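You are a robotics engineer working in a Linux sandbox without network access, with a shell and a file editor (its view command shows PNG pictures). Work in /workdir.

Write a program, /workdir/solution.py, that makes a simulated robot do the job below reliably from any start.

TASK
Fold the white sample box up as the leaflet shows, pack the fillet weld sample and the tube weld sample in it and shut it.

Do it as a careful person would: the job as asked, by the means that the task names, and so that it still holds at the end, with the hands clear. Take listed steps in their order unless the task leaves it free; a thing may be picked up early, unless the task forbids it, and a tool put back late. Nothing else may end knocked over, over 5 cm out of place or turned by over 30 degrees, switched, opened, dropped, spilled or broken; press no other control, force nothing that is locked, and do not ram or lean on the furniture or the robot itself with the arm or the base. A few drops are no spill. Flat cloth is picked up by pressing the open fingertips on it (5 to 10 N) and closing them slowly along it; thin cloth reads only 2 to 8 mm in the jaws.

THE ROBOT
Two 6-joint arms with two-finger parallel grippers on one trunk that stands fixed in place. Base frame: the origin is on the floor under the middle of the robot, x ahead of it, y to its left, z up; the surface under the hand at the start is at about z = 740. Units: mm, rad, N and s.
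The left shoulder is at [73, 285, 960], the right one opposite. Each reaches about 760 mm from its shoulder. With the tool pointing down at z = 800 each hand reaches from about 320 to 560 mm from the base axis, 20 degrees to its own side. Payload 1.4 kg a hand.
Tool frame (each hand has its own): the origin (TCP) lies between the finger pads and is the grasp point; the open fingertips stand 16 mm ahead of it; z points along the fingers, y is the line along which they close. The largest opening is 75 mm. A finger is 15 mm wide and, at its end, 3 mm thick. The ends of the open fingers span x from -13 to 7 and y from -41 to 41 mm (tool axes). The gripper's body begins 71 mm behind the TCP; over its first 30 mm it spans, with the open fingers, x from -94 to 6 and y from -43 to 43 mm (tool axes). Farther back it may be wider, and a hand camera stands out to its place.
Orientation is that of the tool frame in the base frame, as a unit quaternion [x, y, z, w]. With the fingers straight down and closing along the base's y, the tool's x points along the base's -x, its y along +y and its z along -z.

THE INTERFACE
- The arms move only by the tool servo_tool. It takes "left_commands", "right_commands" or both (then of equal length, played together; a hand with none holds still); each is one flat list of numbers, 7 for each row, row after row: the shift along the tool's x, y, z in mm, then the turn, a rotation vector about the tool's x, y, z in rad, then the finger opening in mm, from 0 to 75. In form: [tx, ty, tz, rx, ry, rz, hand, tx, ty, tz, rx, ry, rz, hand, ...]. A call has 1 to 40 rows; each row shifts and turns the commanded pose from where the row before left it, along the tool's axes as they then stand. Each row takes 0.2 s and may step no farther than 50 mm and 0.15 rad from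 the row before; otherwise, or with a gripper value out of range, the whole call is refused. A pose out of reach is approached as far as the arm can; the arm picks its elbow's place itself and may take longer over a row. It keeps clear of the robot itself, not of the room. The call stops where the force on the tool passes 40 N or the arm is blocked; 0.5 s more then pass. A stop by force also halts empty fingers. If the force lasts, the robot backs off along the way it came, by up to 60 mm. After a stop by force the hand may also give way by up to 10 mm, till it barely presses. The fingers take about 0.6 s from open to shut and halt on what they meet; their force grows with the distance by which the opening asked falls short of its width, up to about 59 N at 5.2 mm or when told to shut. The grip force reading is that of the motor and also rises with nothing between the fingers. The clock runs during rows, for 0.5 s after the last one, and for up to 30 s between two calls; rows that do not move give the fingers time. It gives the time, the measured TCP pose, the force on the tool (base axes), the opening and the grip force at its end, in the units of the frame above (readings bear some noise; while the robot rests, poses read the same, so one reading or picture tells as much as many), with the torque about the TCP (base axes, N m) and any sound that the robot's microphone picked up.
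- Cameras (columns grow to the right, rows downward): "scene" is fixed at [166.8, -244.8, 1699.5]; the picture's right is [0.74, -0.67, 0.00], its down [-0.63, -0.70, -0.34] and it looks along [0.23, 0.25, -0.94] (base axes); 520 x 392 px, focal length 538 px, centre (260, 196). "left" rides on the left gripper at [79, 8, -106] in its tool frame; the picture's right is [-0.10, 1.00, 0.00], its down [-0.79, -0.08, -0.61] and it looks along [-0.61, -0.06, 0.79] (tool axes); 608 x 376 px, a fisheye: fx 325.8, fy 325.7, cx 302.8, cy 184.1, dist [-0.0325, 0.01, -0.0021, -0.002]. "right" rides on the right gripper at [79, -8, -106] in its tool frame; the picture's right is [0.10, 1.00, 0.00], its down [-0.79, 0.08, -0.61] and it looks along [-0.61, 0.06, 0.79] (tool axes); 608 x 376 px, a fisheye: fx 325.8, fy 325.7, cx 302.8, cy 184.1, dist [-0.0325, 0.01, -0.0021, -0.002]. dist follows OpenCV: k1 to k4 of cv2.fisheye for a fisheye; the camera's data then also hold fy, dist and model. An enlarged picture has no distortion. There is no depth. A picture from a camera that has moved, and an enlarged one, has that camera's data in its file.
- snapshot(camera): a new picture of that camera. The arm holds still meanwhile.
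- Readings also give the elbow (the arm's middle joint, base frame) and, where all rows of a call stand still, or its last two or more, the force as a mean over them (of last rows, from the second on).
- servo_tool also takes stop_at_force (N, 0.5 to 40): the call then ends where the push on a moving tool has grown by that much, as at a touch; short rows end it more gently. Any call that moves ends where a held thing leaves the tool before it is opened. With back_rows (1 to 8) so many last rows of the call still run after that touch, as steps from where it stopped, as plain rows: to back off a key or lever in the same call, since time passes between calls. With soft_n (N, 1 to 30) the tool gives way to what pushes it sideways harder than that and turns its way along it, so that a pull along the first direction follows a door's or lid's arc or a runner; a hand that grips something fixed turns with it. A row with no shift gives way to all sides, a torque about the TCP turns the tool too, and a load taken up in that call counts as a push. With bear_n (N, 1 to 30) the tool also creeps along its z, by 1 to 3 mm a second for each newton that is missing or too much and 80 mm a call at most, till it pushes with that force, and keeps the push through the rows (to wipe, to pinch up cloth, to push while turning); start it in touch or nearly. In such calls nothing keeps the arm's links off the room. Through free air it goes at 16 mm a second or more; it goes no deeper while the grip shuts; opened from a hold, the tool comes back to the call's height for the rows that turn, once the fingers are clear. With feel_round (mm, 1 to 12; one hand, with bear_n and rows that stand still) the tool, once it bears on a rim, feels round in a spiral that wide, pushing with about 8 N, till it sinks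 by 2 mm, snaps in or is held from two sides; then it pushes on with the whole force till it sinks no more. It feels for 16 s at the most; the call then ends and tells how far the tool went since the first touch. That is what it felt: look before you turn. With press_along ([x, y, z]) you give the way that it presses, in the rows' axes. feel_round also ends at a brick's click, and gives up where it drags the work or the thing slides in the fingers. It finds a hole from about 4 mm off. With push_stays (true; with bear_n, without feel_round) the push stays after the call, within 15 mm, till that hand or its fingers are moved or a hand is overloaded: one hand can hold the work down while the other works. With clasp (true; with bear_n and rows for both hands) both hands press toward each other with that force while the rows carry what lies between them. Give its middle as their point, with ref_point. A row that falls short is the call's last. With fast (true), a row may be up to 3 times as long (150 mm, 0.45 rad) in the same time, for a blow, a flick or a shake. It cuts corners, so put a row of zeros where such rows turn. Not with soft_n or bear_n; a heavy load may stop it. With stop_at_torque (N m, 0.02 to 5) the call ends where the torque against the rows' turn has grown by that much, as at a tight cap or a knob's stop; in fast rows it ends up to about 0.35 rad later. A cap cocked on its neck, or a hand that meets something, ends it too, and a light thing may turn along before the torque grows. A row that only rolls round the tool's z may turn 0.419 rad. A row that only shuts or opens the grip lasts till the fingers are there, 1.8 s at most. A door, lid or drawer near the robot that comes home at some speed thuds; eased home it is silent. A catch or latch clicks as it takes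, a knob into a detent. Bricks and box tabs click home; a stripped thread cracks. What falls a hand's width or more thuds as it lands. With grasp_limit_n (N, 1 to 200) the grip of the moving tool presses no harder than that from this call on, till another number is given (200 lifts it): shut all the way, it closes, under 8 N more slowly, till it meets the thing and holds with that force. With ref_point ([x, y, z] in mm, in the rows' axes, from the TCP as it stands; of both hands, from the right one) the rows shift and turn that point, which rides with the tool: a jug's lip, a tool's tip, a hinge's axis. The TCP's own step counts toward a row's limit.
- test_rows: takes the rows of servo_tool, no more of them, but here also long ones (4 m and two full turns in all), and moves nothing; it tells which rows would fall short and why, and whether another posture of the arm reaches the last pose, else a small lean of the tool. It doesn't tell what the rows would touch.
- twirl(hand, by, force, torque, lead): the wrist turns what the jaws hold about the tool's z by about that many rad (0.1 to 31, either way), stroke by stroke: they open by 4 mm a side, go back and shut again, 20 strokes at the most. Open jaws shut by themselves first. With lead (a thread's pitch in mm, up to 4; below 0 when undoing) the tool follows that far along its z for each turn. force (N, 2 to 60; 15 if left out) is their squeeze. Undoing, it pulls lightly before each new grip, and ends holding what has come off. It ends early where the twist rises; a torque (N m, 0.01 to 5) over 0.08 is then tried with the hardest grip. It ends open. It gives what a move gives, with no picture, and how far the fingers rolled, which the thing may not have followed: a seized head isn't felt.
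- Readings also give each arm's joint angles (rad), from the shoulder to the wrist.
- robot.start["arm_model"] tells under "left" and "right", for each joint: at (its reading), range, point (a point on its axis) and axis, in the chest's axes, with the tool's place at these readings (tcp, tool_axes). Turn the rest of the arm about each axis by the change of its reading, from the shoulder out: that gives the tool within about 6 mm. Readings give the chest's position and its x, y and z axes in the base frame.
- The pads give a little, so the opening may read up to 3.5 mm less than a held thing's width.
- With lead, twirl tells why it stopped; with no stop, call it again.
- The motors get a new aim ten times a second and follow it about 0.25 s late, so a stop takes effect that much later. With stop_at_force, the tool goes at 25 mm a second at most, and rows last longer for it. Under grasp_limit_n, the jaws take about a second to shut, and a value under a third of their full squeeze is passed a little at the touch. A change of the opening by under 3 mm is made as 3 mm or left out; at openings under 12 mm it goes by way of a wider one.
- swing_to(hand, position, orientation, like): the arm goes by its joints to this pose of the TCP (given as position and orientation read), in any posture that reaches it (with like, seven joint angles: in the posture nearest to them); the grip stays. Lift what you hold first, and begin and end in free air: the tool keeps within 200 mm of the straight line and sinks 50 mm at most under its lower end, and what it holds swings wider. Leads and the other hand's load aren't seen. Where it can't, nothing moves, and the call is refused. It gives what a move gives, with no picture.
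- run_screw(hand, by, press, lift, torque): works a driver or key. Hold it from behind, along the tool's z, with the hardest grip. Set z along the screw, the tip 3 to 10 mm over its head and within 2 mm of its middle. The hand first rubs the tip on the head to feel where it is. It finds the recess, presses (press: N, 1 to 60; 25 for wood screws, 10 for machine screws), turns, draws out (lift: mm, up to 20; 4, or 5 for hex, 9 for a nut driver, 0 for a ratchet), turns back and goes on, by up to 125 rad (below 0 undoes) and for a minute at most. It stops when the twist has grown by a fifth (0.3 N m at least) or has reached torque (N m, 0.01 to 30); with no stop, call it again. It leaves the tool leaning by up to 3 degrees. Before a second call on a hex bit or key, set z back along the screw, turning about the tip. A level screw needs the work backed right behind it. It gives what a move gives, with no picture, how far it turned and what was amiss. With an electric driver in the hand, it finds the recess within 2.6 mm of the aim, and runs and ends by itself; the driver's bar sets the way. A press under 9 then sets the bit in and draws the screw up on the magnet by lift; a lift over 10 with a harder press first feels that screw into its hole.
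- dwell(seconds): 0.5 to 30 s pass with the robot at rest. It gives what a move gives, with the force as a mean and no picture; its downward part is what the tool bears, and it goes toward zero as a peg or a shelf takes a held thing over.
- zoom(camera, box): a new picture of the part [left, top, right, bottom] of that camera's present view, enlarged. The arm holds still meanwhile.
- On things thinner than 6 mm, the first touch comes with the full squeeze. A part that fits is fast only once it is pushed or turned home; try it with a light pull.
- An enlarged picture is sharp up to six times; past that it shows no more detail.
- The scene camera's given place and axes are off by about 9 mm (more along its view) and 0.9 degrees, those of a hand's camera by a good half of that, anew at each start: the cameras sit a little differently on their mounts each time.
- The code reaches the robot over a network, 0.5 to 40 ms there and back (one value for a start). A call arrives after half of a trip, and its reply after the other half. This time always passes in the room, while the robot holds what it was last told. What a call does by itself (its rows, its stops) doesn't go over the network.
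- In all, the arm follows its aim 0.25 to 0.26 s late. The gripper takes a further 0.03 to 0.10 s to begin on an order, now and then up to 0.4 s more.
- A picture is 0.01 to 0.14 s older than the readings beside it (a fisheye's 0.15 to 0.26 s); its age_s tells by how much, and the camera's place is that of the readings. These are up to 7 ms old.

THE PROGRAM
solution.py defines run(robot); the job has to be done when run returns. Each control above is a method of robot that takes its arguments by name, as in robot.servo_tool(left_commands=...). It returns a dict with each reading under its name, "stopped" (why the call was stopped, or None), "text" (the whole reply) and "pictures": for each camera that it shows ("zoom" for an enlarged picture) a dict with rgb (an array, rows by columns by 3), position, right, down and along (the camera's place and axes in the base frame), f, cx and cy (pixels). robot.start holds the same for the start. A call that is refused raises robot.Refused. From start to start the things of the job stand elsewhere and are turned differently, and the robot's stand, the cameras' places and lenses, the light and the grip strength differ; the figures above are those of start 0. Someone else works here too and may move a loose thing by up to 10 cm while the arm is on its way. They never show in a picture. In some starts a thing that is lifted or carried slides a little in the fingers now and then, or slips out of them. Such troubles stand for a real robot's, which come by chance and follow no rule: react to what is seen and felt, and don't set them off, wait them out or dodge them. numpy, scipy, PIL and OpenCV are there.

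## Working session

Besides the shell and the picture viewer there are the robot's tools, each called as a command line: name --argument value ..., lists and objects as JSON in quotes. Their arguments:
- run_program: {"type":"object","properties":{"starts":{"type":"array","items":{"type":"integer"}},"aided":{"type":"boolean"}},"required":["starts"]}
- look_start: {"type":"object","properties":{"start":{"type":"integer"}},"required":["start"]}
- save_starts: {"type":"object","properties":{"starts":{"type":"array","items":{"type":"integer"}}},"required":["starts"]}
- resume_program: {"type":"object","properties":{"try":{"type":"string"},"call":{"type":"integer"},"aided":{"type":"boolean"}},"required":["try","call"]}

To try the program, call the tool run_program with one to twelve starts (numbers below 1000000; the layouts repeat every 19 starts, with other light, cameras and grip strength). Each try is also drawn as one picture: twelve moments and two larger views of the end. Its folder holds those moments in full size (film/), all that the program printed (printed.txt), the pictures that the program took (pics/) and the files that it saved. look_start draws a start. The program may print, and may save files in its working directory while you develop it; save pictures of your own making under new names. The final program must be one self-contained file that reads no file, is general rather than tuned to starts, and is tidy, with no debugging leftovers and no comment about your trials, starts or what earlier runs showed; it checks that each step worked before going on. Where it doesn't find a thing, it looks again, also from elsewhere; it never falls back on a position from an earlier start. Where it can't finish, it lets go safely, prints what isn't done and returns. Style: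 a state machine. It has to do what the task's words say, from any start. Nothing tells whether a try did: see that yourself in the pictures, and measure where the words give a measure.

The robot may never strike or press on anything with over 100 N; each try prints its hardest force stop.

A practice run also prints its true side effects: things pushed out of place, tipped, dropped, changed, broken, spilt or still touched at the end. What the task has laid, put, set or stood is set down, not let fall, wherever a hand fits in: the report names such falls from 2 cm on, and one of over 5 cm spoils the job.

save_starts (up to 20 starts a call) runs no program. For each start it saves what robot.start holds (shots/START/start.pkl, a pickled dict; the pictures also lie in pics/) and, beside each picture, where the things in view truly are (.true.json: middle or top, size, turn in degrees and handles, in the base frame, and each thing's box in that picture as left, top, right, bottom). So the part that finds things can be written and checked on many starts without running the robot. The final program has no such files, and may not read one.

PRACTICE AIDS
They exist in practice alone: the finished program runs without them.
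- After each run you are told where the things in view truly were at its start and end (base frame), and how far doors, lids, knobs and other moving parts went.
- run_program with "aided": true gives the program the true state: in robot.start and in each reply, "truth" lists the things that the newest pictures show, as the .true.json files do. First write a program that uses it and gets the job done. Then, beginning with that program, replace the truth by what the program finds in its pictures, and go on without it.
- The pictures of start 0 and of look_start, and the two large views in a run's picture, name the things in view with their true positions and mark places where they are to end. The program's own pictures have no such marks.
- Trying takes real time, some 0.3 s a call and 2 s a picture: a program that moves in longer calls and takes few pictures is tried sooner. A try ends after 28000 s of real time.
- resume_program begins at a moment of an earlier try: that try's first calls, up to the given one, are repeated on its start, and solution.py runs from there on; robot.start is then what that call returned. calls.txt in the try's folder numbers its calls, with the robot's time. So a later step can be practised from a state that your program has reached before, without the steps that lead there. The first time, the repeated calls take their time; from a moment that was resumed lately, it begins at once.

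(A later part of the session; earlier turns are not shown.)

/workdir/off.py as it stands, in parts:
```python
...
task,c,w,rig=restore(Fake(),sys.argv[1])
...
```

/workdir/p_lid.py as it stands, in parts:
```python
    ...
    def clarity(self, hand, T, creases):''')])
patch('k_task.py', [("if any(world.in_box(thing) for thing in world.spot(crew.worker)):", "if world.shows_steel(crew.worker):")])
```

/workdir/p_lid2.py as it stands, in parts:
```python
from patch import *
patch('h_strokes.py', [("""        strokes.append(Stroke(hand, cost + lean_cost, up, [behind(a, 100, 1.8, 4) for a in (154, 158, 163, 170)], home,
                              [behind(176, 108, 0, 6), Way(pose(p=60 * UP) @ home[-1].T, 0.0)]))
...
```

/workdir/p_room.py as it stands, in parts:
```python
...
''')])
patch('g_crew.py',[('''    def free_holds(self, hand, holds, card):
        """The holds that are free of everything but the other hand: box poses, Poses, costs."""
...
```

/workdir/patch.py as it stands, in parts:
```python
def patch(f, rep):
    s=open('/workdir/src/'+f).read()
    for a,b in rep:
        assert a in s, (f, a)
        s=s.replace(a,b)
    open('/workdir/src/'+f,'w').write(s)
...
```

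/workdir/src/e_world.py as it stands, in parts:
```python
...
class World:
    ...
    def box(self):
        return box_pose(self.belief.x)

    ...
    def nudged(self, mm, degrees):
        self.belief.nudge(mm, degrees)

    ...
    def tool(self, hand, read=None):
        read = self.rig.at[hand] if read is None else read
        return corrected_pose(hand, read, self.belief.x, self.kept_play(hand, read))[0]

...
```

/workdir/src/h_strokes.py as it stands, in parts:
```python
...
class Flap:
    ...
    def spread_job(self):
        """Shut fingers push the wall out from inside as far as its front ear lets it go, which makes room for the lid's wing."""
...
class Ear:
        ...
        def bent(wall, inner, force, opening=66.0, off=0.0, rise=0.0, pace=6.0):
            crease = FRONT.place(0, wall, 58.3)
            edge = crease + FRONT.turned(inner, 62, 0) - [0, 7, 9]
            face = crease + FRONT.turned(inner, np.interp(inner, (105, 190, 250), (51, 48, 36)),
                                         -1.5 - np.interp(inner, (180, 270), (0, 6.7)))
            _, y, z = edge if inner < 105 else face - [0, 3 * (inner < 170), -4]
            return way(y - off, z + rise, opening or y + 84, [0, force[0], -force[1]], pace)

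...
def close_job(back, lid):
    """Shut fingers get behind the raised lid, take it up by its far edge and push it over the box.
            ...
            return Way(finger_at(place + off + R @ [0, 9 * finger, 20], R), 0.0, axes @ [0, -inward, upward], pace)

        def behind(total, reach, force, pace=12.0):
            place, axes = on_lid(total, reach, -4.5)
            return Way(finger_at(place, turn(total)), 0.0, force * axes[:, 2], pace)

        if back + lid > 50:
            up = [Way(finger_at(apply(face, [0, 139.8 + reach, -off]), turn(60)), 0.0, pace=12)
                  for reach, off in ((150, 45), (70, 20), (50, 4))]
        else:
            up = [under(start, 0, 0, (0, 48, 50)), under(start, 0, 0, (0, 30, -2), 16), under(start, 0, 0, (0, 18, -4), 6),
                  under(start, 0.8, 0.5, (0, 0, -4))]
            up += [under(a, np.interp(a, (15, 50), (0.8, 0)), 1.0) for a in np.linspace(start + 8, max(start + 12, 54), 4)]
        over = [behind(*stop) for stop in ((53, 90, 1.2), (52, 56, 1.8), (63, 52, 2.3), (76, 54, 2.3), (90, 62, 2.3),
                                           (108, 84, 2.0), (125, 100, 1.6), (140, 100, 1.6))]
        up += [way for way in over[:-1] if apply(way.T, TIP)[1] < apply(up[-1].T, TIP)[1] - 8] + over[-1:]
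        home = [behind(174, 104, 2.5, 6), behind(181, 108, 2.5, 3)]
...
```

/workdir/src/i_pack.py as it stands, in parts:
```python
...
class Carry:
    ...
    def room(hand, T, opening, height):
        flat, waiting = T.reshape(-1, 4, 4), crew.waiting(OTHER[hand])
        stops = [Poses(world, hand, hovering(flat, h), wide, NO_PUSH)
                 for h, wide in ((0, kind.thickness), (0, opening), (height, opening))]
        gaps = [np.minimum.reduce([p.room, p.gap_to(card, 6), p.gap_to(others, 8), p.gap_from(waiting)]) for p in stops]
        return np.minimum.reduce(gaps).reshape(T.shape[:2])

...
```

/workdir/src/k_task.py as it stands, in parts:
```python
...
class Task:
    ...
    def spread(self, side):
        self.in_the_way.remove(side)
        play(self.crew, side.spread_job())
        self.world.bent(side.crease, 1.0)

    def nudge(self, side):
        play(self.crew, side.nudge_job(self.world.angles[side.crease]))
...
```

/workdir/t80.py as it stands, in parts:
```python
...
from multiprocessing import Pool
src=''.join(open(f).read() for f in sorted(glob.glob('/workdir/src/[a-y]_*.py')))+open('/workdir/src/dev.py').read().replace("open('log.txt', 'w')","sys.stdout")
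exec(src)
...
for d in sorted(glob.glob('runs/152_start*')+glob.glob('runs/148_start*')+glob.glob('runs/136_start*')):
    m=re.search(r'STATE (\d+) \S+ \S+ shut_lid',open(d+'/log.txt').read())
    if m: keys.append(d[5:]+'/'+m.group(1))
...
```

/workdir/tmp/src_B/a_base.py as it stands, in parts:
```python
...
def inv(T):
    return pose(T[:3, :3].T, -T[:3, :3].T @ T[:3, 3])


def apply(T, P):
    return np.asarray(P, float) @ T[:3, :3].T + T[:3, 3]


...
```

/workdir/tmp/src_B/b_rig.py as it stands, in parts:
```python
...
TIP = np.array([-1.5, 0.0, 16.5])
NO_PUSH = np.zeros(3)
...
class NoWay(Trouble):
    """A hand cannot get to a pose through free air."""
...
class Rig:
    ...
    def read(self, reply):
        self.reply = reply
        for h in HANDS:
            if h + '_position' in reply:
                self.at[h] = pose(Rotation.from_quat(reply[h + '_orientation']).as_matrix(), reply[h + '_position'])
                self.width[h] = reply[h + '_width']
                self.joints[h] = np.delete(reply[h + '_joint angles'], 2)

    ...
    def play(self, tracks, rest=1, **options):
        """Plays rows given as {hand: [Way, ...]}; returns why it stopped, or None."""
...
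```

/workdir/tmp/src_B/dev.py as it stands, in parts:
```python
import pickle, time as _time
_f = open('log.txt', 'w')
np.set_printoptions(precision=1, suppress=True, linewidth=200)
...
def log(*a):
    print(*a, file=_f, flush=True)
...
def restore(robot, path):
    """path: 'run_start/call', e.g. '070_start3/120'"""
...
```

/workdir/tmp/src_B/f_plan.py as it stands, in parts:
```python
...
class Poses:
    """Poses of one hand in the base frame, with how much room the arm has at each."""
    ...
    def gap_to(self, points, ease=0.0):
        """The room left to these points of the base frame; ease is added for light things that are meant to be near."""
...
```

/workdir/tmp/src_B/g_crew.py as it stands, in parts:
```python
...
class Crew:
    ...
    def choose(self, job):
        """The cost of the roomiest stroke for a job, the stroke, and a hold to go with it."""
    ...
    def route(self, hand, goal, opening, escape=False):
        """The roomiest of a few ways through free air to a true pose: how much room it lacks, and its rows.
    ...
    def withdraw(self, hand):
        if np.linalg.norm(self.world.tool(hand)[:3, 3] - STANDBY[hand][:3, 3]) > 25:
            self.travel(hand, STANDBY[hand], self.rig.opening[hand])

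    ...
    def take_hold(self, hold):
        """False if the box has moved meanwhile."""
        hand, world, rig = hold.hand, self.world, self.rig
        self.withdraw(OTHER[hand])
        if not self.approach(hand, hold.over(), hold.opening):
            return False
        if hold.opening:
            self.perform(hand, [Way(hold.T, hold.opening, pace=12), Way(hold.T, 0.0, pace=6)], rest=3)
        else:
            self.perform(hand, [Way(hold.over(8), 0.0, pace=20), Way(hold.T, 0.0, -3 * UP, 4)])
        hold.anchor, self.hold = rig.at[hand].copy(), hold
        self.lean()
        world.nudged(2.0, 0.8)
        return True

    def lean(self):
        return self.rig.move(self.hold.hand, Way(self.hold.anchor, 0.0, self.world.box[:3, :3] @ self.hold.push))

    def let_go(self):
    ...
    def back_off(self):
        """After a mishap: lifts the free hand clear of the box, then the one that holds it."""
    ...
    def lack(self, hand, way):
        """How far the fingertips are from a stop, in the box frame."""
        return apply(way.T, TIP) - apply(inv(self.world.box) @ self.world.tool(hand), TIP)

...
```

resume_program --try "runs/156_start112" --call 770 --aided true

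```text
start 112: the program ran to its end; ended at 1436 s after 34 calls; force stops 0; side effects: sample box lid is still touched; picture: runs/157_start112/film.png
truly, at the start (base frame, mm): white sample box middle [407.0, 29.0, 741.0], turned -34.0 degrees; fillet weld sample middle [578.0, -155.0, 749.0], turned 5.0 degrees; white sample box inside top [408.0, 31.0, 743.0], turned -34.0 degrees; tube weld sample middle [533.0, -257.0, 751.0], turned -30.0 degrees; white sample box inner wall middle [309.0, -116.0, 741.0], turned to -0.0 degrees (shut 90.0, open 0.0); white sample box wall top middle [327.0, -89.0, 741.0], turned to -0.0 degrees (shut 90.0, open 0.0); white sample box right front ear middle [434.0, -119.0, 741.0], turned to -0.0 degrees (shut 90.0, open 0.0); large ball finial middle [446.0, 520.0, 766.0], turned -90.0 degrees; white sample box front wall middle [345.0, -63.0, 741.0], turned to -0.0 degrees (shut 90.0, open 0.0); large ball finial middle [446.0, 590.0, 766.0], turned -90.0 degrees; white sample box left front ear middle [259.0, -1.0, 741.0], turned to -0.0 degrees (shut 90.0, open 0.0); white sample box left lid wing middle [451.0, 264.0, 741.0], turned to 0.0 degrees (shut 90.0, open 0.0); small ball finial middle [516.0, 520.0, 760.0], turned -90.0 degrees; white sample box right side middle [495.0, -30.0, 741.0], turned to -0.0 degrees (shut 90.0, open 0.0); white sample box left back ear middle [379.0, 178.0, 741.0], turned to 0.0 degrees (shut 90.0, open 0.0); small ball finial middle [516.0, 590.0, 760.0], turned -90.0 degrees
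truly, at the end (base frame, mm): white sample box middle [345.0, 33.0, 741.0], turned -26.0 degrees; fillet weld sample middle [321.0, 12.0, 752.0], turned -26.0 degrees; white sample box inside top [346.0, 35.0, 743.0], turned -26.0 degrees; tube weld sample middle [353.0, 69.0, 754.0], turned -25.0 degrees; white sample box front wall middle [310.0, -41.0, 771.0], turned to 89.5 degrees (shut 90.0, open 0.0); white sample box inner wall middle [313.0, -34.0, 771.0], turned to 91.4 degrees (shut 90.0, open 0.0); white sample box lid middle [368.0, 81.0, 858.0], turned to 54.1 degrees (shut 90.0, open 0.0); white sample box left front ear middle [269.0, -17.0, 771.0], turned to 89.6 degrees (shut 90.0, open 0.0); white sample box wall top middle [311.0, -38.0, 800.0], turned to 87.8 degrees (shut 90.0, open 0.0); white sample box left lid wing middle [294.0, 94.0, 848.0], turned to 89.5 degrees (shut 90.0, open 0.0); white sample box lid flap middle [339.0, 19.0, 909.0], turned to 78.4 degrees (shut 90.0, open 0.0); white sample box right lid wing middle [424.0, 32.0, 848.0], turned to 91.0 degrees (shut 90.0, open 0.0); white sample box left side middle [276.0, 66.0, 771.0], turned to 89.2 degrees (shut 90.0, open 0.0); white sample box back wall middle [384.0, 114.0, 769.0], turned to 72.8 degrees (shut 90.0, open 0.0); white sample box left back ear middle [335.0, 122.0, 771.0], turned to 94.9 degrees (shut 90.0, open 0.0); white sample box right back ear middle [421.0, 82.0, 770.0], turned to 92.4 degrees (shut 90.0, open 0.0)
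truly, parts that move: white sample box inner wall turns from 90 (shut) to 0 (open) degrees: -0 at the start, -0 to 93.2 on the way, 91.4 at the end; white sample box wall top turns from 90 (shut) to 0 (open) degrees: -0 at the start, -0 to 89 on the way, 87.8 at the end; white sample box right front ear turns from 90 (shut) to 0 (open) degrees: -0 at the start, -0 to -0 on the way, -0 at the end; white sample box front wall turns from 90 (shut) to 0 (open) degrees: -0 at the start, -0 to 90.4 on the way, 89.5 at the end; white sample box left front ear turns from 90 (shut) to 0 (open) degrees: -0 at the start, -0 to 90.2 on the way, 89.6 at the end; white sample box left lid wing turns from 90 (shut) to 0 (open) degrees: 0 at the start, 0 to 90.1 on the way, 89.5 at the end; white sample box right side turns from 90 (shut) to 0 (open) degrees: -0 at the start, -0 to 91.3 on the way, 90.5 at the end; white sample box left back ear turns from 90 (shut) to 0 (open) degrees: 0 at the start, 0 to 94.9 on the way, 94.9 at the end
```

```bash
cd /workdir; cat runs/157*/log.txt | grep -v '  look' | cut -c1-170 | head -70
```

```text
 job 781 l z[ 5 -5 -7] x[-9 -3 -4] hold [  0 -78] z[ 0  5 -8] 
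hold r tip [  -9.  -128.8   11.6] w 0 miss [ 7 36 39] felt [ 0 -1  2] | S+=90 S-=89 be-=92 F=90 T=88 I=91 L=24 w+=91 w-=90 fl=78 box=354,75,741,-23,0
 l tip [ 10.2 236.3 109.5] w 0 miss [-1  5  3] felt [-1  1  3] | be+=92 B=15 L=29
     hold r tip [  -8.6 -127.8   11.1] w 0 miss [ 7 35 40] felt [ 0 -1  2] | 
 l tip [ 10.6 215.2 132.4] w 0 miss [-1  3  4] felt [-2  1  3] | B=22 L=32
     hold r tip [  -8.6 -127.8   11.1] w 0 miss [ 7 35 40] felt [ 0 -1  2] | 
 l tip [  8.8 186.8 156. ] w 0 miss [0 8 0] felt [-2  2  3] | B=31 L=36
     hold r tip [  -8.2 -128.2   11. ] w 0 miss [ 7 35 40] felt [ 0 -1  1] | 
 l tip [  2.9 169.1 118.9] w 0 miss [-3  5 -2] felt [-2  2  3] | L=38
     hold r tip [  -8.4 -128.2   10.9] w 0 miss [ 7 35 40] felt [ 0 -1  2] | 
 l tip [  2.3 150.9  91.3] w 0 miss [-2  4 -3] felt [0 1 2] | B=33 L=40
     hold r tip [  -8.9 -127.9   10.9] w 0 miss [ 7 35 40] felt [ 1 -1  2] | 
 l tip [  1.1 127.9  98.9] w 0 miss [-1  8 -1] felt [-3  2  3] | B=46
     hold r tip [  -8.6 -127.1   11.4] w 0 miss [ 7 34 39] felt [1 0 3] | 
 l tip [  1. 104. 111.] w 0 miss [-1  9 -1] felt [-3  2  2] | B=56 L=47
     hold r tip [  -7.9 -125.8   11.6] w 0 miss [ 6 33 39] felt [0 0 2] | 
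 l tip [ -0.6  77.  121.8] w 0 miss [0 9 0] felt [-2  2  2] | B=65 L=52
     hold r tip [  -7.8 -125.5   11.6] w 0 miss [ 6 33 39] felt [0 0 3] | 
 l tip [ -1.5  53.8 137.3] w 0 miss [1 6 4] felt [-2  1  4] | B=70 L=53
     hold r tip [  -7.7 -124.9   11.7] w 0 miss [ 6 32 39] felt [ 0 -1  3] | 
 l tip [ -0.8  26.3 137.9] w 0 miss [1 2 6] felt [-1  1  3] | B=72 box=347,56,741,-24,0
     hold r tip [  -8.2 -127.3   11.1] w 0 miss [ 6 34 40] felt [ 0 -1  2] | 
 l tip [  8.8   5.9 133. ] w 0 miss [-9  2 -5] felt [-1  0 -2] | be-=95 box=345,33,741,-26,0
     hold r tip [  -7.9 -127.8   10.8] w 0 miss [ 6 35 40] felt [ 0 -1  2] | 
```

```bash
cd /workdir && cat > t82.py <<'EOF'
import sys,glob,re
src=''.join(open(f).read() for f in sorted(glob.glob('/workdir/src/[a-y]_*.py')))+open('/workdir/src/dev.py').read().replace("open('log.txt', 'w')","sys.stdout")
exec(src)
class Fake:
    start={}; Refused=Exception
out=[]
for d in sorted(sum((glob.glob('runs/%d_start*'%k) for k in (121,135,136,148,152)),[])):
    m=re.search(r'STATE (\d+) \S+ \S+ shut_lid',open(d+'/log.txt').read())
    if not m: continue
    try: task,c,w,rig=restore(Fake(),d[5:]+'/'+m.group(1))
    except Exception as e: continue
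    if c.hold: out.append('%s %s'%(d[9:], (-c.lack(c.hold.hand,c.hold)).round().astype(int)))
print('; '.join(out))
EOF
python3 t82.py
```

```text
start54 [2 5 2]; start55 [ 0  4 -1]; start56 [-3 -1 -2]; start57 [ 1 -2 -3]; start58 [ 0  0 -4]; start59 [ 0 -2 -3]; start60 [1 4 2]; start61 [ 2 -1  0]; start72 [-1  4  3]; start73 [-2  4  0]; start74 [0 5 1]; start75 [-4  1 -3]; start76 [ 4  1 -1]; start77 [-2 -2 -2]; start78 [-1  7  1]; start79 [ 2  1 -1]; start80 [5 1 1]; start81 [ 1 -3 -5]; start82 [-6  4  0]; start83 [-1  3  2]; start84 [0 1 1]; start85 [ 0 -2 -2]; start86 [-3  2 -2]; start87 [ 0  0 -2]; start88 [-3  5  0]; start89 [-5  2 -1]; start90 [ 1  3 -1]; start91 [0 5 0]; start100 [-2  3 -3]; start101 [-3  6  2]; start92 [-3  2 -1]; start93 [-1  1 -1]; start94 [-1  2 -1]; start95 [ 5  4 -2]; start96 [-2  4  0]; start97 [-3 -2 -4]; start98 [ 0 -1 -2]; start99 [-1  8  0]; start103 [-2  6 -3]; start112 [-1 -1 -2]; start113 [-4  2 -2]; start114 [-2  1 -4]; start115 [-2  0 -2]; start116 [-3  0 -3]; start117 [ 0  0 -2]; start118 [ 1 -1 -3]; start119 [-3  3 -3]; start120 [-6  3  0]; start122 [-4  1 -4]
```

```bash
cd /workdir && cat > t83.py <<'EOF'
exec(open('off.py').read())
a=w.angles; job=close_job(a['back'],a['lid']); cost,s,h=c.choose(job); print(cost,s.hand,s.ways[0].T[:3,2])
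lack,rows=c.route(s.hand,w.box@s.ways[0].T,0.0); print(lack)
card=c.card()
for r in rows:
    T=w.tool(s.hand,r.T); p=Poses(w,s.hand,T[None],0.0,NO_PUSH)
    print(apply(inv(w.box)@T,TIP).round(), p.gap_to(card).round(), p.room.round())
EOF
python3 t83.py 156_start112/733; grep -n 'class NoWay' -A2 src/*.py | cut -c1-150
```

```text
box [356.4  78.2 -23.3] {'side+': 90, 'side-': 90, 'back ear+': 93, 'back ear-': 93, 'front ear+': 90, 'front ear-': 90, 'front': 88, 'top': 84, 'inner': 94, 'back': 47, 'lid': 36, 'wing+': 92, 'wing-': 91, 'flap': 76}
loose []
walls (array([[-0. , -1. , -0.6, -0. ],
       [ 1. ,  0. , -0.8, -1. ]]), array([-585., -870., -953., -650.]))
tools {'left': array([315.3, 114.9, 854.6]), 'right': array([349.1, -17.3, 814.4])}
7.741543895158945 left [ 0.5 -0.8 -0.4]
0.9387315302375541
[-50.  23. 114.] [5.] [12.]
[-41.  23. 122.] [3.] [14.]
[-32.  23. 130.] [3.] [17.]
[-23.  24. 139.] [5.] [19.]
[-15.  26. 148.] [12.] [21.]
[ -6.  28. 158.] [13.] [24.]
[  3.  32. 168.] [14.] [26.]
[ 12.  37. 179.] [16.] [28.]
[ 20.  42. 189.] [19.] [31.]
[ 29.  48. 201.] [20.] [33.]
[ 37.  55. 212.] [21.] [35.]
[ 45.  62. 224.] [22.] [38.]
[ 53.  70. 237.] [23.] [40.]
[ 61.  78. 250.] [27.] [42.]
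[ 69.  87. 263.] [33.] [45.]
[ 76.  97. 278.] [45.] [47.]
[ 67. 108. 258.] [33.] [44.]
[ 57. 119. 241.] [26.] [41.]
[ 46. 128. 227.] [17.] [38.]
[ 37. 137. 215.] [11.] [35.]
[ 27. 146. 206.] [8.] [32.]
[ 19. 155. 199.] [9.] [30.]
[ 12. 164. 193.] [12.] [27.]
[  6. 174. 189.] [18.] [24.]
[  0. 185. 187.] [24.] [21.]
src/b_rig.py:24:class NoWay(Trouble):
src/b_rig.py-25-    """A hand cannot get to a pose through free air."""
src/b_rig.py-26-
```

```bash
cd /workdir && cat > p_lid3.py <<'EOF'
from patch import *
patch('h_strokes.py', [("((150, 45), (70, 20), (50, 4))", "((165, 60), (70, 22), (50, 4))")])
patch('k_task.py', [("""        play(self.crew, side.spread_job())
        self.world.bent(side.crease, 1.0)
""", """        play(self.crew, side.spread_job())
        self.world.bent(side.crease, 1.0)
        self.crew.withdraw(self.crew.worker)
""")])
patch('g_crew.py', [("""        self.lean()
        world.nudged(2.0, 0.8)
        return True
""", """        self.lean()
        world.nudged(2.0, 0.8)
        if self.lack(hand, hold)[2] > 25:
            self.back_off()
            raise NoWay(f'the {hand} hand slipped off its hold')
        return True
""")])
patch('b_rig.py', [('"""A hand cannot get to a pose through free air."""', '"""A hand cannot get to a pose or stay there."""')])
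EOF
python3 p_lid3.py; cat exp19.py; ./mk.sh exp19.py
```

```text
def run(robot):
    LOUD.add('shut_lid')
    task, c, w, rig = begin(robot)
    why = task.run()
    ckpt(task, 'end')
    c.retire()
    log('END t%d cpu%d' % (rig.robot.t, _time.process_time()), why, angles(rig.reply, True))
```

run_program --starts '[121,123,124,125,126,127,128,129,130,131]' --aided true

```text
start 121: the program ran to its end; ended at 1589 s after 914 calls; force stops 1, the hardest at 40 N; side effects: none; picture: runs/158_start121/film.png
truly, at the start (base frame, mm): white sample box middle [388.0, 127.0, 741.0], turned -6.0 degrees; fillet weld sample middle [502.0, -119.0, 749.0], turned -79.0 degrees; white sample box inside top [388.0, 129.0, 743.0], turned -6.0 degrees; tube weld sample middle [623.0, -99.0, 751.0], turned 14.0 degrees; white sample box inner wall middle [371.0, -47.0, 741.0], turned to -0.0 degrees (shut 90.0, open 0.0); white sample box wall top middle [374.0, -16.0, 741.0], turned to -0.0 degrees (shut 90.0, open 0.0); white sample box left front ear middle [272.0, 30.0, 741.0], turned to -0.0 degrees (shut 90.0, open 0.0); white sample box front wall middle [377.0, 17.0, 741.0], turned to -0.0 degrees (shut 90.0, open 0.0); white sample box left side middle [283.0, 137.0, 741.0], turned to -0.0 degrees (shut 90.0, open 0.0); white sample box left back ear middle [294.0, 244.0, 741.0], turned to 0.0 degrees (shut 90.0, open 0.0); white sample box right front ear middle [482.0, 9.0, 741.0], turned to -0.0 degrees (shut 90.0, open 0.0); white sample box back wall middle [399.0, 237.0, 741.0], turned to -0.0 degrees (shut 90.0, open 0.0); white sample box left lid wing middle [316.0, 355.0, 741.0], turned to 0.0 degrees (shut 90.0, open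 0.0); white sample box right side middle [493.0, 116.0, 741.0], turned to -0.0 degrees (shut 90.0, open 0.0); white sample box right back ear middle [504.0, 223.0, 741.0], turned to 0.0 degrees (shut 90.0, open 0.0); white sample box lid middle [410.0, 342.0, 741.0], turned to 0.0 degrees (shut 90.0, open 0.0)
truly, at the end (base frame, mm): white sample box middle [423.0, -108.0, 741.0], turned 7.0 degrees; white sample box wall top middle [433.0, -186.0, 800.0], turned to 87.1 degrees (shut 90.0, open 0.0); white sample box front wall middle [434.0, -190.0, 771.0], turned to 89.5 degrees (shut 90.0, open 0.0); white sample box inner wall middle [433.0, -183.0, 771.0], turned to 92.2 degrees (shut 90.0, open 0.0); white sample box lid flap middle [432.0, -178.0, 769.0], turned to 85.5 degrees (shut 90.0, open 0.0); white sample box left side middle [347.0, -118.0, 771.0], turned to 89.7 degrees (shut 90.0, open 0.0); white sample box left lid wing middle [351.0, -113.0, 774.0], turned to 88.5 degrees (shut 90.0, open 0.0); white sample box lid middle [423.0, -101.0, 796.0], turned to 94.3 degrees (shut 90.0, open 0.0); white sample box left back ear middle [367.0, -37.0, 771.0], turned to 89.5 degrees (shut 90.0, open 0.0); white sample box right side middle [499.0, -99.0, 771.0], turned to 89.7 degrees (shut 90.0, open 0.0); white sample box back wall middle [413.0, -26.0, 771.0], turned to 87.9 degrees (shut 90.0, open 0.0); large ball finial middle [496.0, 670.0, 766.0], turned -90.0 degrees
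truly, parts that move: white sample box inner wall turns from 90 (shut) to 0 (open) degrees: -0 at the start, -0 to 111.2 on the way, 92.2 at the end; white sample box wall top turns from 90 (shut) to 0 (open) degrees: -0 at the start, -0.1 to 97.8 on the way, 87.1 at the end; white sample box left front ear turns from 90 (shut) to 0 (open) degrees: -0 at the start, -75.6 to 172 on the way, 89.6 at the end; white sample box front wall turns from 90 (shut) to 0 (open) degrees: -0 at the start, -0 to 90.5 on the way, 89.5 at the end; white sample box left side turns from 90 (shut) to 0 (open) degrees: -0 at the start, -0 to 160.4 on the way, 89.7 at the end; white sample box left back ear turns from 90 (shut) to 0 (open) degrees: 0 at the start, -74.2 to 172 on the way, 89.5 at the end; white sample box right front ear turns from 90 (shut) to 0 (open) degrees: -0 at the start, -72.8 to 172 on the way, 89.6 at the end; white sample box back wall turns from 90 (shut) to 0 (open) degrees: -0 at the start, -1.2 to 90.5 on the way, 87.9 at the end

start 123: the program ran to its end; ended at 1126 s after 622 calls; force stops 0; side effects: none; picture: runs/158_start123/film.png
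truly, at the start (base frame, mm): white sample box middle [389.0, 110.0, 741.0], turned -13.0 degrees; fillet weld sample middle [457.0, -309.0, 749.0], turned 82.0 degrees; white sample box inside top [389.0, 112.0, 743.0], turned -13.0 degrees; tube weld sample middle [314.0, -231.0, 751.0], turned -67.0 degrees; white sample box left side middle [286.0, 135.0, 741.0], turned to -0.0 degrees (shut 90.0, open 0.0); white sample box left front ear middle [261.0, 30.0, 741.0], turned to -0.0 degrees (shut 90.0, open 0.0); white sample box front wall middle [363.0, 2.0, 741.0], turned to -0.0 degrees (shut 90.0, open 0.0); white sample box wall top middle [356.0, -29.0, 741.0], turned to -0.0 degrees (shut 90.0, open 0.0); white sample box inner wall middle [348.0, -60.0, 741.0], turned to -0.0 degrees (shut 90.0, open 0.0); white sample box left back ear middle [311.0, 239.0, 741.0], turned to 0.0 degrees (shut 90.0, open 0.0); white sample box back wall middle [414.0, 218.0, 741.0], turned to -0.0 degrees (shut 90.0, open 0.0); white sample box right side middle [492.0, 86.0, 741.0], turned to -0.0 degrees (shut 90.0, open 0.0); white sample box right front ear middle [467.0, -19.0, 741.0], turned to -0.0 degrees (shut 90.0, open 0.0); white sample box right back ear middle [516.0, 190.0, 741.0], turned to 0.0 degrees (shut 90.0, open 0.0); white sample box left lid wing middle [348.0, 346.0, 741.0], turned to 0.0 degrees (shut 90.0, open 0.0); white sample box lid middle [439.0, 321.0, 741.0], turned to 0.0 degrees (shut 90.0, open 0.0)
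truly, at the end (base frame, mm): white sample box middle [388.0, -124.0, 741.0], turned 1.0 degrees; white sample box wall top middle [389.0, -202.0, 800.0], turned to 88.2 degrees (shut 90.0, open 0.0); white sample box front wall middle [390.0, -205.0, 771.0], turned to 89.5 degrees (shut 90.0, open 0.0); white sample box inner wall middle [389.0, -198.0, 771.0], turned to 91.1 degrees (shut 90.0, open 0.0); white sample box lid flap middle [389.0, -194.0, 770.0], turned to 85.7 degrees (shut 90.0, open 0.0); white sample box left side middle [312.0, -125.0, 771.0], turned to 89.7 degrees (shut 90.0, open 0.0); white sample box left lid wing middle [316.0, -120.0, 774.0], turned to 90.1 degrees (shut 90.0, open 0.0); white sample box lid middle [388.0, -117.0, 797.0], turned to 94.1 degrees (shut 90.0, open 0.0); large ball finial middle [396.0, 570.0, 766.0], turned -90.0 degrees; white sample box right side middle [464.0, -122.0, 771.0], turned to 91.3 degrees (shut 90.0, open 0.0); white sample box left back ear middle [340.0, -46.0, 771.0], turned to 89.8 degrees (shut 90.0, open 0.0); small ball finial middle [466.0, 570.0, 760.0], turned -90.0 degrees; white sample box back wall middle [387.0, -41.0, 771.0], turned to 88.0 degrees (shut 90.0, open 0.0); small ball finial middle [466.0, 640.0, 760.0], turned -90.0 degrees; small ball finial middle [531.0, 605.0, 760.0], turned -90.0 degrees
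truly, parts that move: white sample box left side turns from 90 (shut) to 0 (open) degrees: -0 at the start, -0 to 150 on the way, 89.7 at the end; white sample box left front ear turns from 90 (shut) to 0 (open) degrees: -0 at the start, -41 to 172 on the way, 89.6 at the end; white sample box front wall turns from 90 (shut) to 0 (open) degrees: -0 at the start, -1.3 to 90.5 on the way, 89.5 at the end; white sample box wall top turns from 90 (shut) to 0 (open) degrees: -0 at the start, -0.1 to 97.7 on the way, 88.2 at the end; white sample box inner wall turns from 90 (shut) to 0 (open) degrees: -0 at the start, -0 to 113.3 on the way, 91.1 at the end; white sample box left back ear turns from 90 (shut) to 0 (open) degrees: 0 at the start, -32.6 to 172 on the way, 89.8 at the end; white sample box back wall turns from 90 (shut) to 0 (open) degrees: -0 at the start, -0.5 to 90.5 on the way, 88 at the end; white sample box right side turns from 90 (shut) to 0 (open) degrees: -0 at the start, -0 to 160.8 on the way, 91.3 at the end

start 124: the program ran to its end; ended at 1369 s after 758 calls; force stops 0; side effects: none; picture: runs/158_start124/film.png
truly, at the start (base frame, mm): white sample box middle [456.0, 177.0, 741.0], turned 26.0 degrees; fillet weld sample middle [399.0, -90.0, 749.0], turned 151.0 degrees; white sample box inside top [455.0, 178.0, 743.0], turned 26.0 degrees; tube weld sample middle [439.0, -203.0, 751.0], turned -163.0 degrees; white sample box left side middle [361.0, 130.0, 741.0], turned to -0.0 degrees (shut 90.0, open 0.0); white sample box left back ear middle [314.0, 227.0, 741.0], turned to 0.0 degrees (shut 90.0, open 0.0); white sample box left front ear middle [408.0, 34.0, 741.0], turned to -0.0 degrees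 (shut 90.0, open 0.0); white sample box back wall middle [407.0, 276.0, 741.0], turned to -0.0 degrees (shut 90.0, open 0.0); white sample box front wall middle [504.0, 77.0, 741.0], turned to -0.0 degrees (shut 90.0, open 0.0); white sample box wall top middle [519.0, 48.0, 741.0], turned to -0.0 degrees (shut 90.0, open 0.0); white sample box left lid wing middle [274.0, 332.0, 741.0], turned to 0.0 degrees (shut 90.0, open 0.0); white sample box inner wall middle [533.0, 19.0, 741.0], turned to -0.0 degrees (shut 90.0, open 0.0); white sample box lid middle [360.0, 371.0, 741.0], turned to 0.0 degrees (shut 90.0, open 0.0); white sample box right side middle [551.0, 223.0, 741.0], turned to -0.0 degrees (shut 90.0, open 0.0); white sample box right back ear middle [503.0, 320.0, 741.0], turned to 0.0 degrees (shut 90.0, open 0.0); white sample box right front ear middle [598.0, 126.0, 741.0], turned to -0.0 degrees (shut 90.0, open 0.0)
truly, at the end (base frame, mm): white sample box middle [446.0, -137.0, 741.0], turned 9.0 degrees; white sample box wall top middle [458.0, -215.0, 800.0], turned to 85.1 degrees (shut 90.0, open 0.0); white sample box left side middle [370.0, -148.0, 771.0], turned to 89.3 degrees (shut 90.0, open 0.0); white sample box left lid wing middle [374.0, -144.0, 777.0], turned to 90.5 degrees (shut 90.0, open 0.0); white sample box front wall middle [458.0, -218.0, 771.0], turned to 89.5 degrees (shut 90.0, open 0.0); white sample box lid flap middle [457.0, -206.0, 775.0], turned to 87.6 degrees (shut 90.0, open 0.0); white sample box inner wall middle [457.0, -211.0, 771.0], turned to 94.2 degrees (shut 90.0, open 0.0); white sample box lid middle [445.0, -130.0, 799.0], turned to 92.3 degrees (shut 90.0, open 0.0); white sample box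 left back ear middle [387.0, -67.0, 771.0], turned to 89.5 degrees (shut 90.0, open 0.0); white sample box back wall middle [434.0, -55.0, 771.0], turned to 87.8 degrees (shut 90.0, open 0.0); white sample box right side middle [522.0, -126.0, 771.0], turned to 89.5 degrees (shut 90.0, open 0.0); small ball finial middle [466.0, 670.0, 760.0], turned -90.0 degrees
truly, parts that move: white sample box left side turns from 90 (shut) to 0 (open) degrees: -0 at the start, -0 to 159.8 on the way, 89.3 at the end; white sample box left back ear turns from 90 (shut) to 0 (open) degrees: 0 at the start, -70.9 to 172 on the way, 89.5 at the end; white sample box left front ear turns from 90 (shut) to 0 (open) degrees: -0 at the start, -73.6 to 172 on the way, 89.6 at the end; white sample box back wall turns from 90 (shut) to 0 (open) degrees: -0 at the start, -0.2 to 90.5 on the way, 87.8 at the end; white sample box front wall turns from 90 (shut) to 0 (open) degrees: -0 at the start, -0.1 to 90.6 on the way, 89.5 at the end; white sample box wall top turns from 90 (shut) to 0 (open) degrees: -0 at the start, -0.3 to 90.3 on the way, 85.1 at the end; white sample box left lid wing turns from 90 (shut) to 0 (open) degrees: 0 at the start, 0 to 172 on the way, 90.5 at the end; white sample box inner wall turns from 90 (shut) to 0 (open) degrees: -0 at the start, -0 to 114 on the way, 94.2 at the end

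start 125: the program ran to its end; ended at 1224 s after 684 calls; force stops 0; side effects: none; picture: runs/158_start125/film.png
truly, at the start (base frame, mm): white sample box middle [522.0, 235.0, 741.0], turned 25.0 degrees; fillet weld sample middle [391.0, -262.0, 749.0], turned -161.0 degrees; white sample box inside top [521.0, 237.0, 743.0], turned 25.0 degrees; tube weld sample middle [490.0, -171.0, 751.0], turned -103.0 degrees; white sample box left side middle [426.0, 191.0, 741.0], turned to -0.0 degrees (shut 90.0, open 0.0); white sample box left back ear middle [381.0, 288.0, 741.0], turned to 0.0 degrees (shut 90.0, open 0.0); white sample box left front ear middle [472.0, 93.0, 741.0], turned to -0.0 degrees (shut 90.0, open 0.0); white sample box back wall middle [475.0, 336.0, 741.0], turned to -0.0 degrees (shut 90.0, open 0.0); white sample box front wall middle [569.0, 135.0, 741.0], turned to -0.0 degrees (shut 90.0, open 0.0); white sample box wall top middle [583.0, 106.0, 741.0], turned to -0.0 degrees (shut 90.0, open 0.0); white sample box left lid wing middle [343.0, 394.0, 741.0], turned to 0.0 degrees (shut 90.0, open 0.0); white sample box inner wall middle [596.0, 77.0, 741.0], turned to -0.0 degrees (shut 90.0, open 0.0); white sample box lid middle [430.0, 431.0, 741.0], turned to 0.0 degrees (shut 90.0, open 0.0); white sample box right side middle [618.0, 280.0, 741.0], turned to -0.0 degrees (shut 90.0, open 0.0); white sample box right back ear middle [572.0, 378.0, 741.0], turned to 0.0 degrees (shut 90.0, open 0.0); white sample box right front ear middle [663.0, 183.0, 741.0], turned to -0.0 degrees (shut 90.0, open 0.0)
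truly, at the end (base frame, mm): white sample box middle [375.0, -108.0, 741.0], turned -1.0 degrees; white sample box wall top middle [374.0, -186.0, 800.0], turned to 84.7 degrees (shut 90.0, open 0.0); white sample box front wall middle [374.0, -189.0, 771.0], turned to 89.5 degrees (shut 90.0, open 0.0); white sample box lid flap middle [374.0, -178.0, 775.0], turned to 88.1 degrees (shut 90.0, open 0.0); white sample box inner wall middle [374.0, -182.0, 771.0], turned to 94.6 degrees (shut 90.0, open 0.0); white sample box left lid wing middle [304.0, -103.0, 777.0], turned to 90.7 degrees (shut 90.0, open 0.0); white sample box left side middle [298.0, -106.0, 771.0], turned to 89.3 degrees (shut 90.0, open 0.0); white sample box lid middle [375.0, -101.0, 800.0], turned to 91.8 degrees (shut 90.0, open 0.0); white sample box right side middle [452.0, -109.0, 771.0], turned to 89.3 degrees (shut 90.0, open 0.0); white sample box left back ear middle [329.0, -30.0, 771.0], turned to 92.3 degrees (shut 90.0, open 0.0); white sample box back wall middle [377.0, -25.0, 771.0], turned to 88.1 degrees (shut 90.0, open 0.0); large ball finial middle [446.0, 620.0, 766.0], turned -90.0 degrees; small ball finial middle [516.0, 620.0, 760.0], turned -90.0 degrees; large ball finial middle [446.0, 690.0, 766.0], turned -90.0 degrees
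truly, parts that move: white sample box left side turns from 90 (shut) to 0 (open) degrees: -0 at the start, -0 to 150.8 on the way, 89.3 at the end; white sample box left back ear turns from 90 (shut) to 0 (open) degrees: 0 at the start, -35.1 to 172 on the way, 92.3 at the end; white sample box left front ear turns from 90 (shut) to 0 (open) degrees: -0 at the start, -43.9 to 172 on the way, 89.6 at the end; white sample box back wall turns from 90 (shut) to 0 (open) degrees: -0 at the start, -0.8 to 90.5 on the way, 88.1 at the end; white sample box front wall turns from 90 (shut) to 0 (open) degrees: -0 at the start, -0.1 to 90.5 on the way, 89.5 at the end; white sample box wall top turns from 90 (shut) to 0 (open) degrees: -0 at the start, -0.3 to 97.3 on the way, 84.7 at the end; white sample box left lid wing turns from 90 (shut) to 0 (open) degrees: 0 at the start, 0 to 172 on the way, 90.7 at the end; white sample box inner wall turns from 90 (shut) to 0 (open) degrees: -0 at the start, -0 to 109.4 on the way, 94.6 at the end

start 126: the program ran to its end; ended at 1119 s after 647 calls; force stops 0; side effects: none; picture: runs/158_start126/film.png
truly, at the start (base frame, mm): white sample box middle [295.0, 54.0, 741.0], turned 19.0 degrees; fillet weld sample middle [500.0, -217.0, 749.0], turned 67.0 degrees; white sample box inside top [294.0, 56.0, 743.0], turned 19.0 degrees; tube weld sample middle [545.0, -108.0, 751.0], turned -10.0 degrees; white sample box inner wall middle [353.0, -111.0, 741.0], turned to -0.0 degrees (shut 90.0, open 0.0); white sample box wall top middle [342.0, -81.0, 741.0], turned to -0.0 degrees (shut 90.0, open 0.0); white sample box back wall middle [259.0, 159.0, 741.0], turned to -0.0 degrees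 (shut 90.0, open 0.0); white sample box front wall middle [331.0, -50.0, 741.0], turned to -0.0 degrees (shut 90.0, open 0.0); white sample box left side middle [195.0, 20.0, 741.0], turned to -0.0 degrees (shut 90.0, open 0.0); white sample box left back ear middle [160.0, 121.0, 741.0], turned to 0.0 degrees (shut 90.0, open 0.0); white sample box right side middle [395.0, 89.0, 741.0], turned to -0.0 degrees (shut 90.0, open 0.0); white sample box left front ear middle [231.0, -82.0, 741.0], turned to -0.0 degrees (shut 90.0, open 0.0); white sample box right back ear middle [359.0, 191.0, 741.0], turned to 0.0 degrees (shut 90.0, open 0.0); white sample box right front ear middle [430.0, -12.0, 741.0], turned to -0.0 degrees (shut 90.0, open 0.0); white sample box lid middle [224.0, 259.0, 741.0], turned to -0.0 degrees (shut 90.0, open 0.0); white sample box left lid wing middle [134.0, 231.0, 741.0], turned to 0.0 degrees (shut 90.0, open 0.0)
truly, at the end (base frame, mm): white sample box wall top middle [410.0, -221.0, 800.0], turned to 84.2 degrees (shut 90.0, open 0.0); white sample box front wall middle [410.0, -224.0, 771.0], turned to 89.6 degrees (shut 90.0, open 0.0); white sample box inner wall middle [410.0, -217.0, 771.0], turned to 95.0 degrees (shut 90.0, open 0.0); white sample box lid flap middle [409.0, -213.0, 769.0], turned to 85.3 degrees (shut 90.0, open 0.0); white sample box left side middle [332.0, -144.0, 771.0], turned to 91.3 degrees (shut 90.0, open 0.0); white sample box left lid wing middle [336.0, -139.0, 774.0], turned to 90.0 degrees (shut 90.0, open 0.0); white sample box lid middle [408.0, -136.0, 796.0], turned to 94.5 degrees (shut 90.0, open 0.0); white sample box right side middle [484.0, -141.0, 771.0], turned to 91.1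 degrees (shut 90.0, open 0.0); large ball finial middle [396.0, 570.0, 766.0], turned -90.0 degrees; white sample box back wall middle [406.0, -60.0, 771.0], turned to 88.0 degrees (shut 90.0, open 0.0); small ball finial middle [466.0, 570.0, 760.0], turned -90.0 degrees; large ball finial middle [396.0, 640.0, 766.0], turned -90.0 degrees; small ball finial middle [466.0, 640.0, 760.0], turned -90.0 degrees; small ball finial middle [531.0, 605.0, 760.0], turned -90.0 degrees
truly, parts that move: white sample box inner wall turns from 90 (shut) to 0 (open) degrees: -0 at the start, -0 to 109.4 on the way, 95 at the end; white sample box wall top turns from 90 (shut) to 0 (open) degrees: -0 at the start, -0.3 to 97.8 on the way, 84.2 at the end; white sample box back wall turns from 90 (shut) to 0 (open) degrees: -0 at the start, -0.6 to 90.5 on the way, 88 at the end; white sample box front wall turns from 90 (shut) to 0 (open) degrees: -0 at the start, -0.3 to 90.6 on the way, 89.6 at the end; white sample box left side turns from 90 (shut) to 0 (open) degrees: -0 at the start, -0 to 150.3 on the way, 91.3 at the end; white sample box left back ear turns from 90 (shut) to 0 (open) degrees: 0 at the start, -33.3 to 172 on the way, 89.6 at the end; white sample box right side turns from 90 (shut) to 0 (open) degrees: -0 at the start, -0 to 160.5 on the way, 91.1 at the end; white sample box left front ear turns from 90 (shut) to 0 (open) degrees: -0 at the start, -42.1 to 172 on the way, 90 at the end

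start 127: the program ran to its end; ended at 1234 s after 710 calls; force stops 0; side effects: none; picture: runs/158_start127/film.png
truly, at the start (base frame, mm): white sample box middle [450.0, 164.0, 741.0], turned -28.0 degrees; fillet weld sample middle [539.0, -214.0, 749.0], turned 129.0 degrees; white sample box inside top [451.0, 166.0, 743.0], turned -28.0 degrees; tube weld sample middle [302.0, -114.0, 751.0], turned 162.0 degrees; large ball finial middle [446.0, 670.0, 766.0], turned -90.0 degrees; white sample box inner wall middle [367.0, 10.0, 741.0], turned to -0.0 degrees (shut 90.0, open 0.0); white sample box wall top middle [382.0, 38.0, 741.0], turned to -0.0 degrees (shut 90.0, open 0.0); large ball finial middle [446.0, 740.0, 766.0], turned -90.0 degrees; white sample box left lid wing middle [472.0, 402.0, 741.0], turned to 0.0 degrees (shut 90.0, open 0.0); white sample box front wall middle [397.0, 67.0, 741.0], turned to -0.0 degrees (shut 90.0, open 0.0); small ball finial middle [516.0, 670.0, 760.0], turned -90.0 degrees; white sample box right front ear middle [492.0, 19.0, 741.0], turned to -0.0 degrees (shut 90.0, open 0.0); white sample box left front ear middle [306.0, 120.0, 741.0], turned to -0.0 degrees (shut 90.0, open 0.0); white sample box left back ear middle [409.0, 309.0, 741.0], turned to 0.0 degrees (shut 90.0, open 0.0); small ball finial middle [516.0, 740.0, 760.0], turned -90.0 degrees; small ball finial middle [581.0, 705.0, 760.0], turned -90.0 degrees
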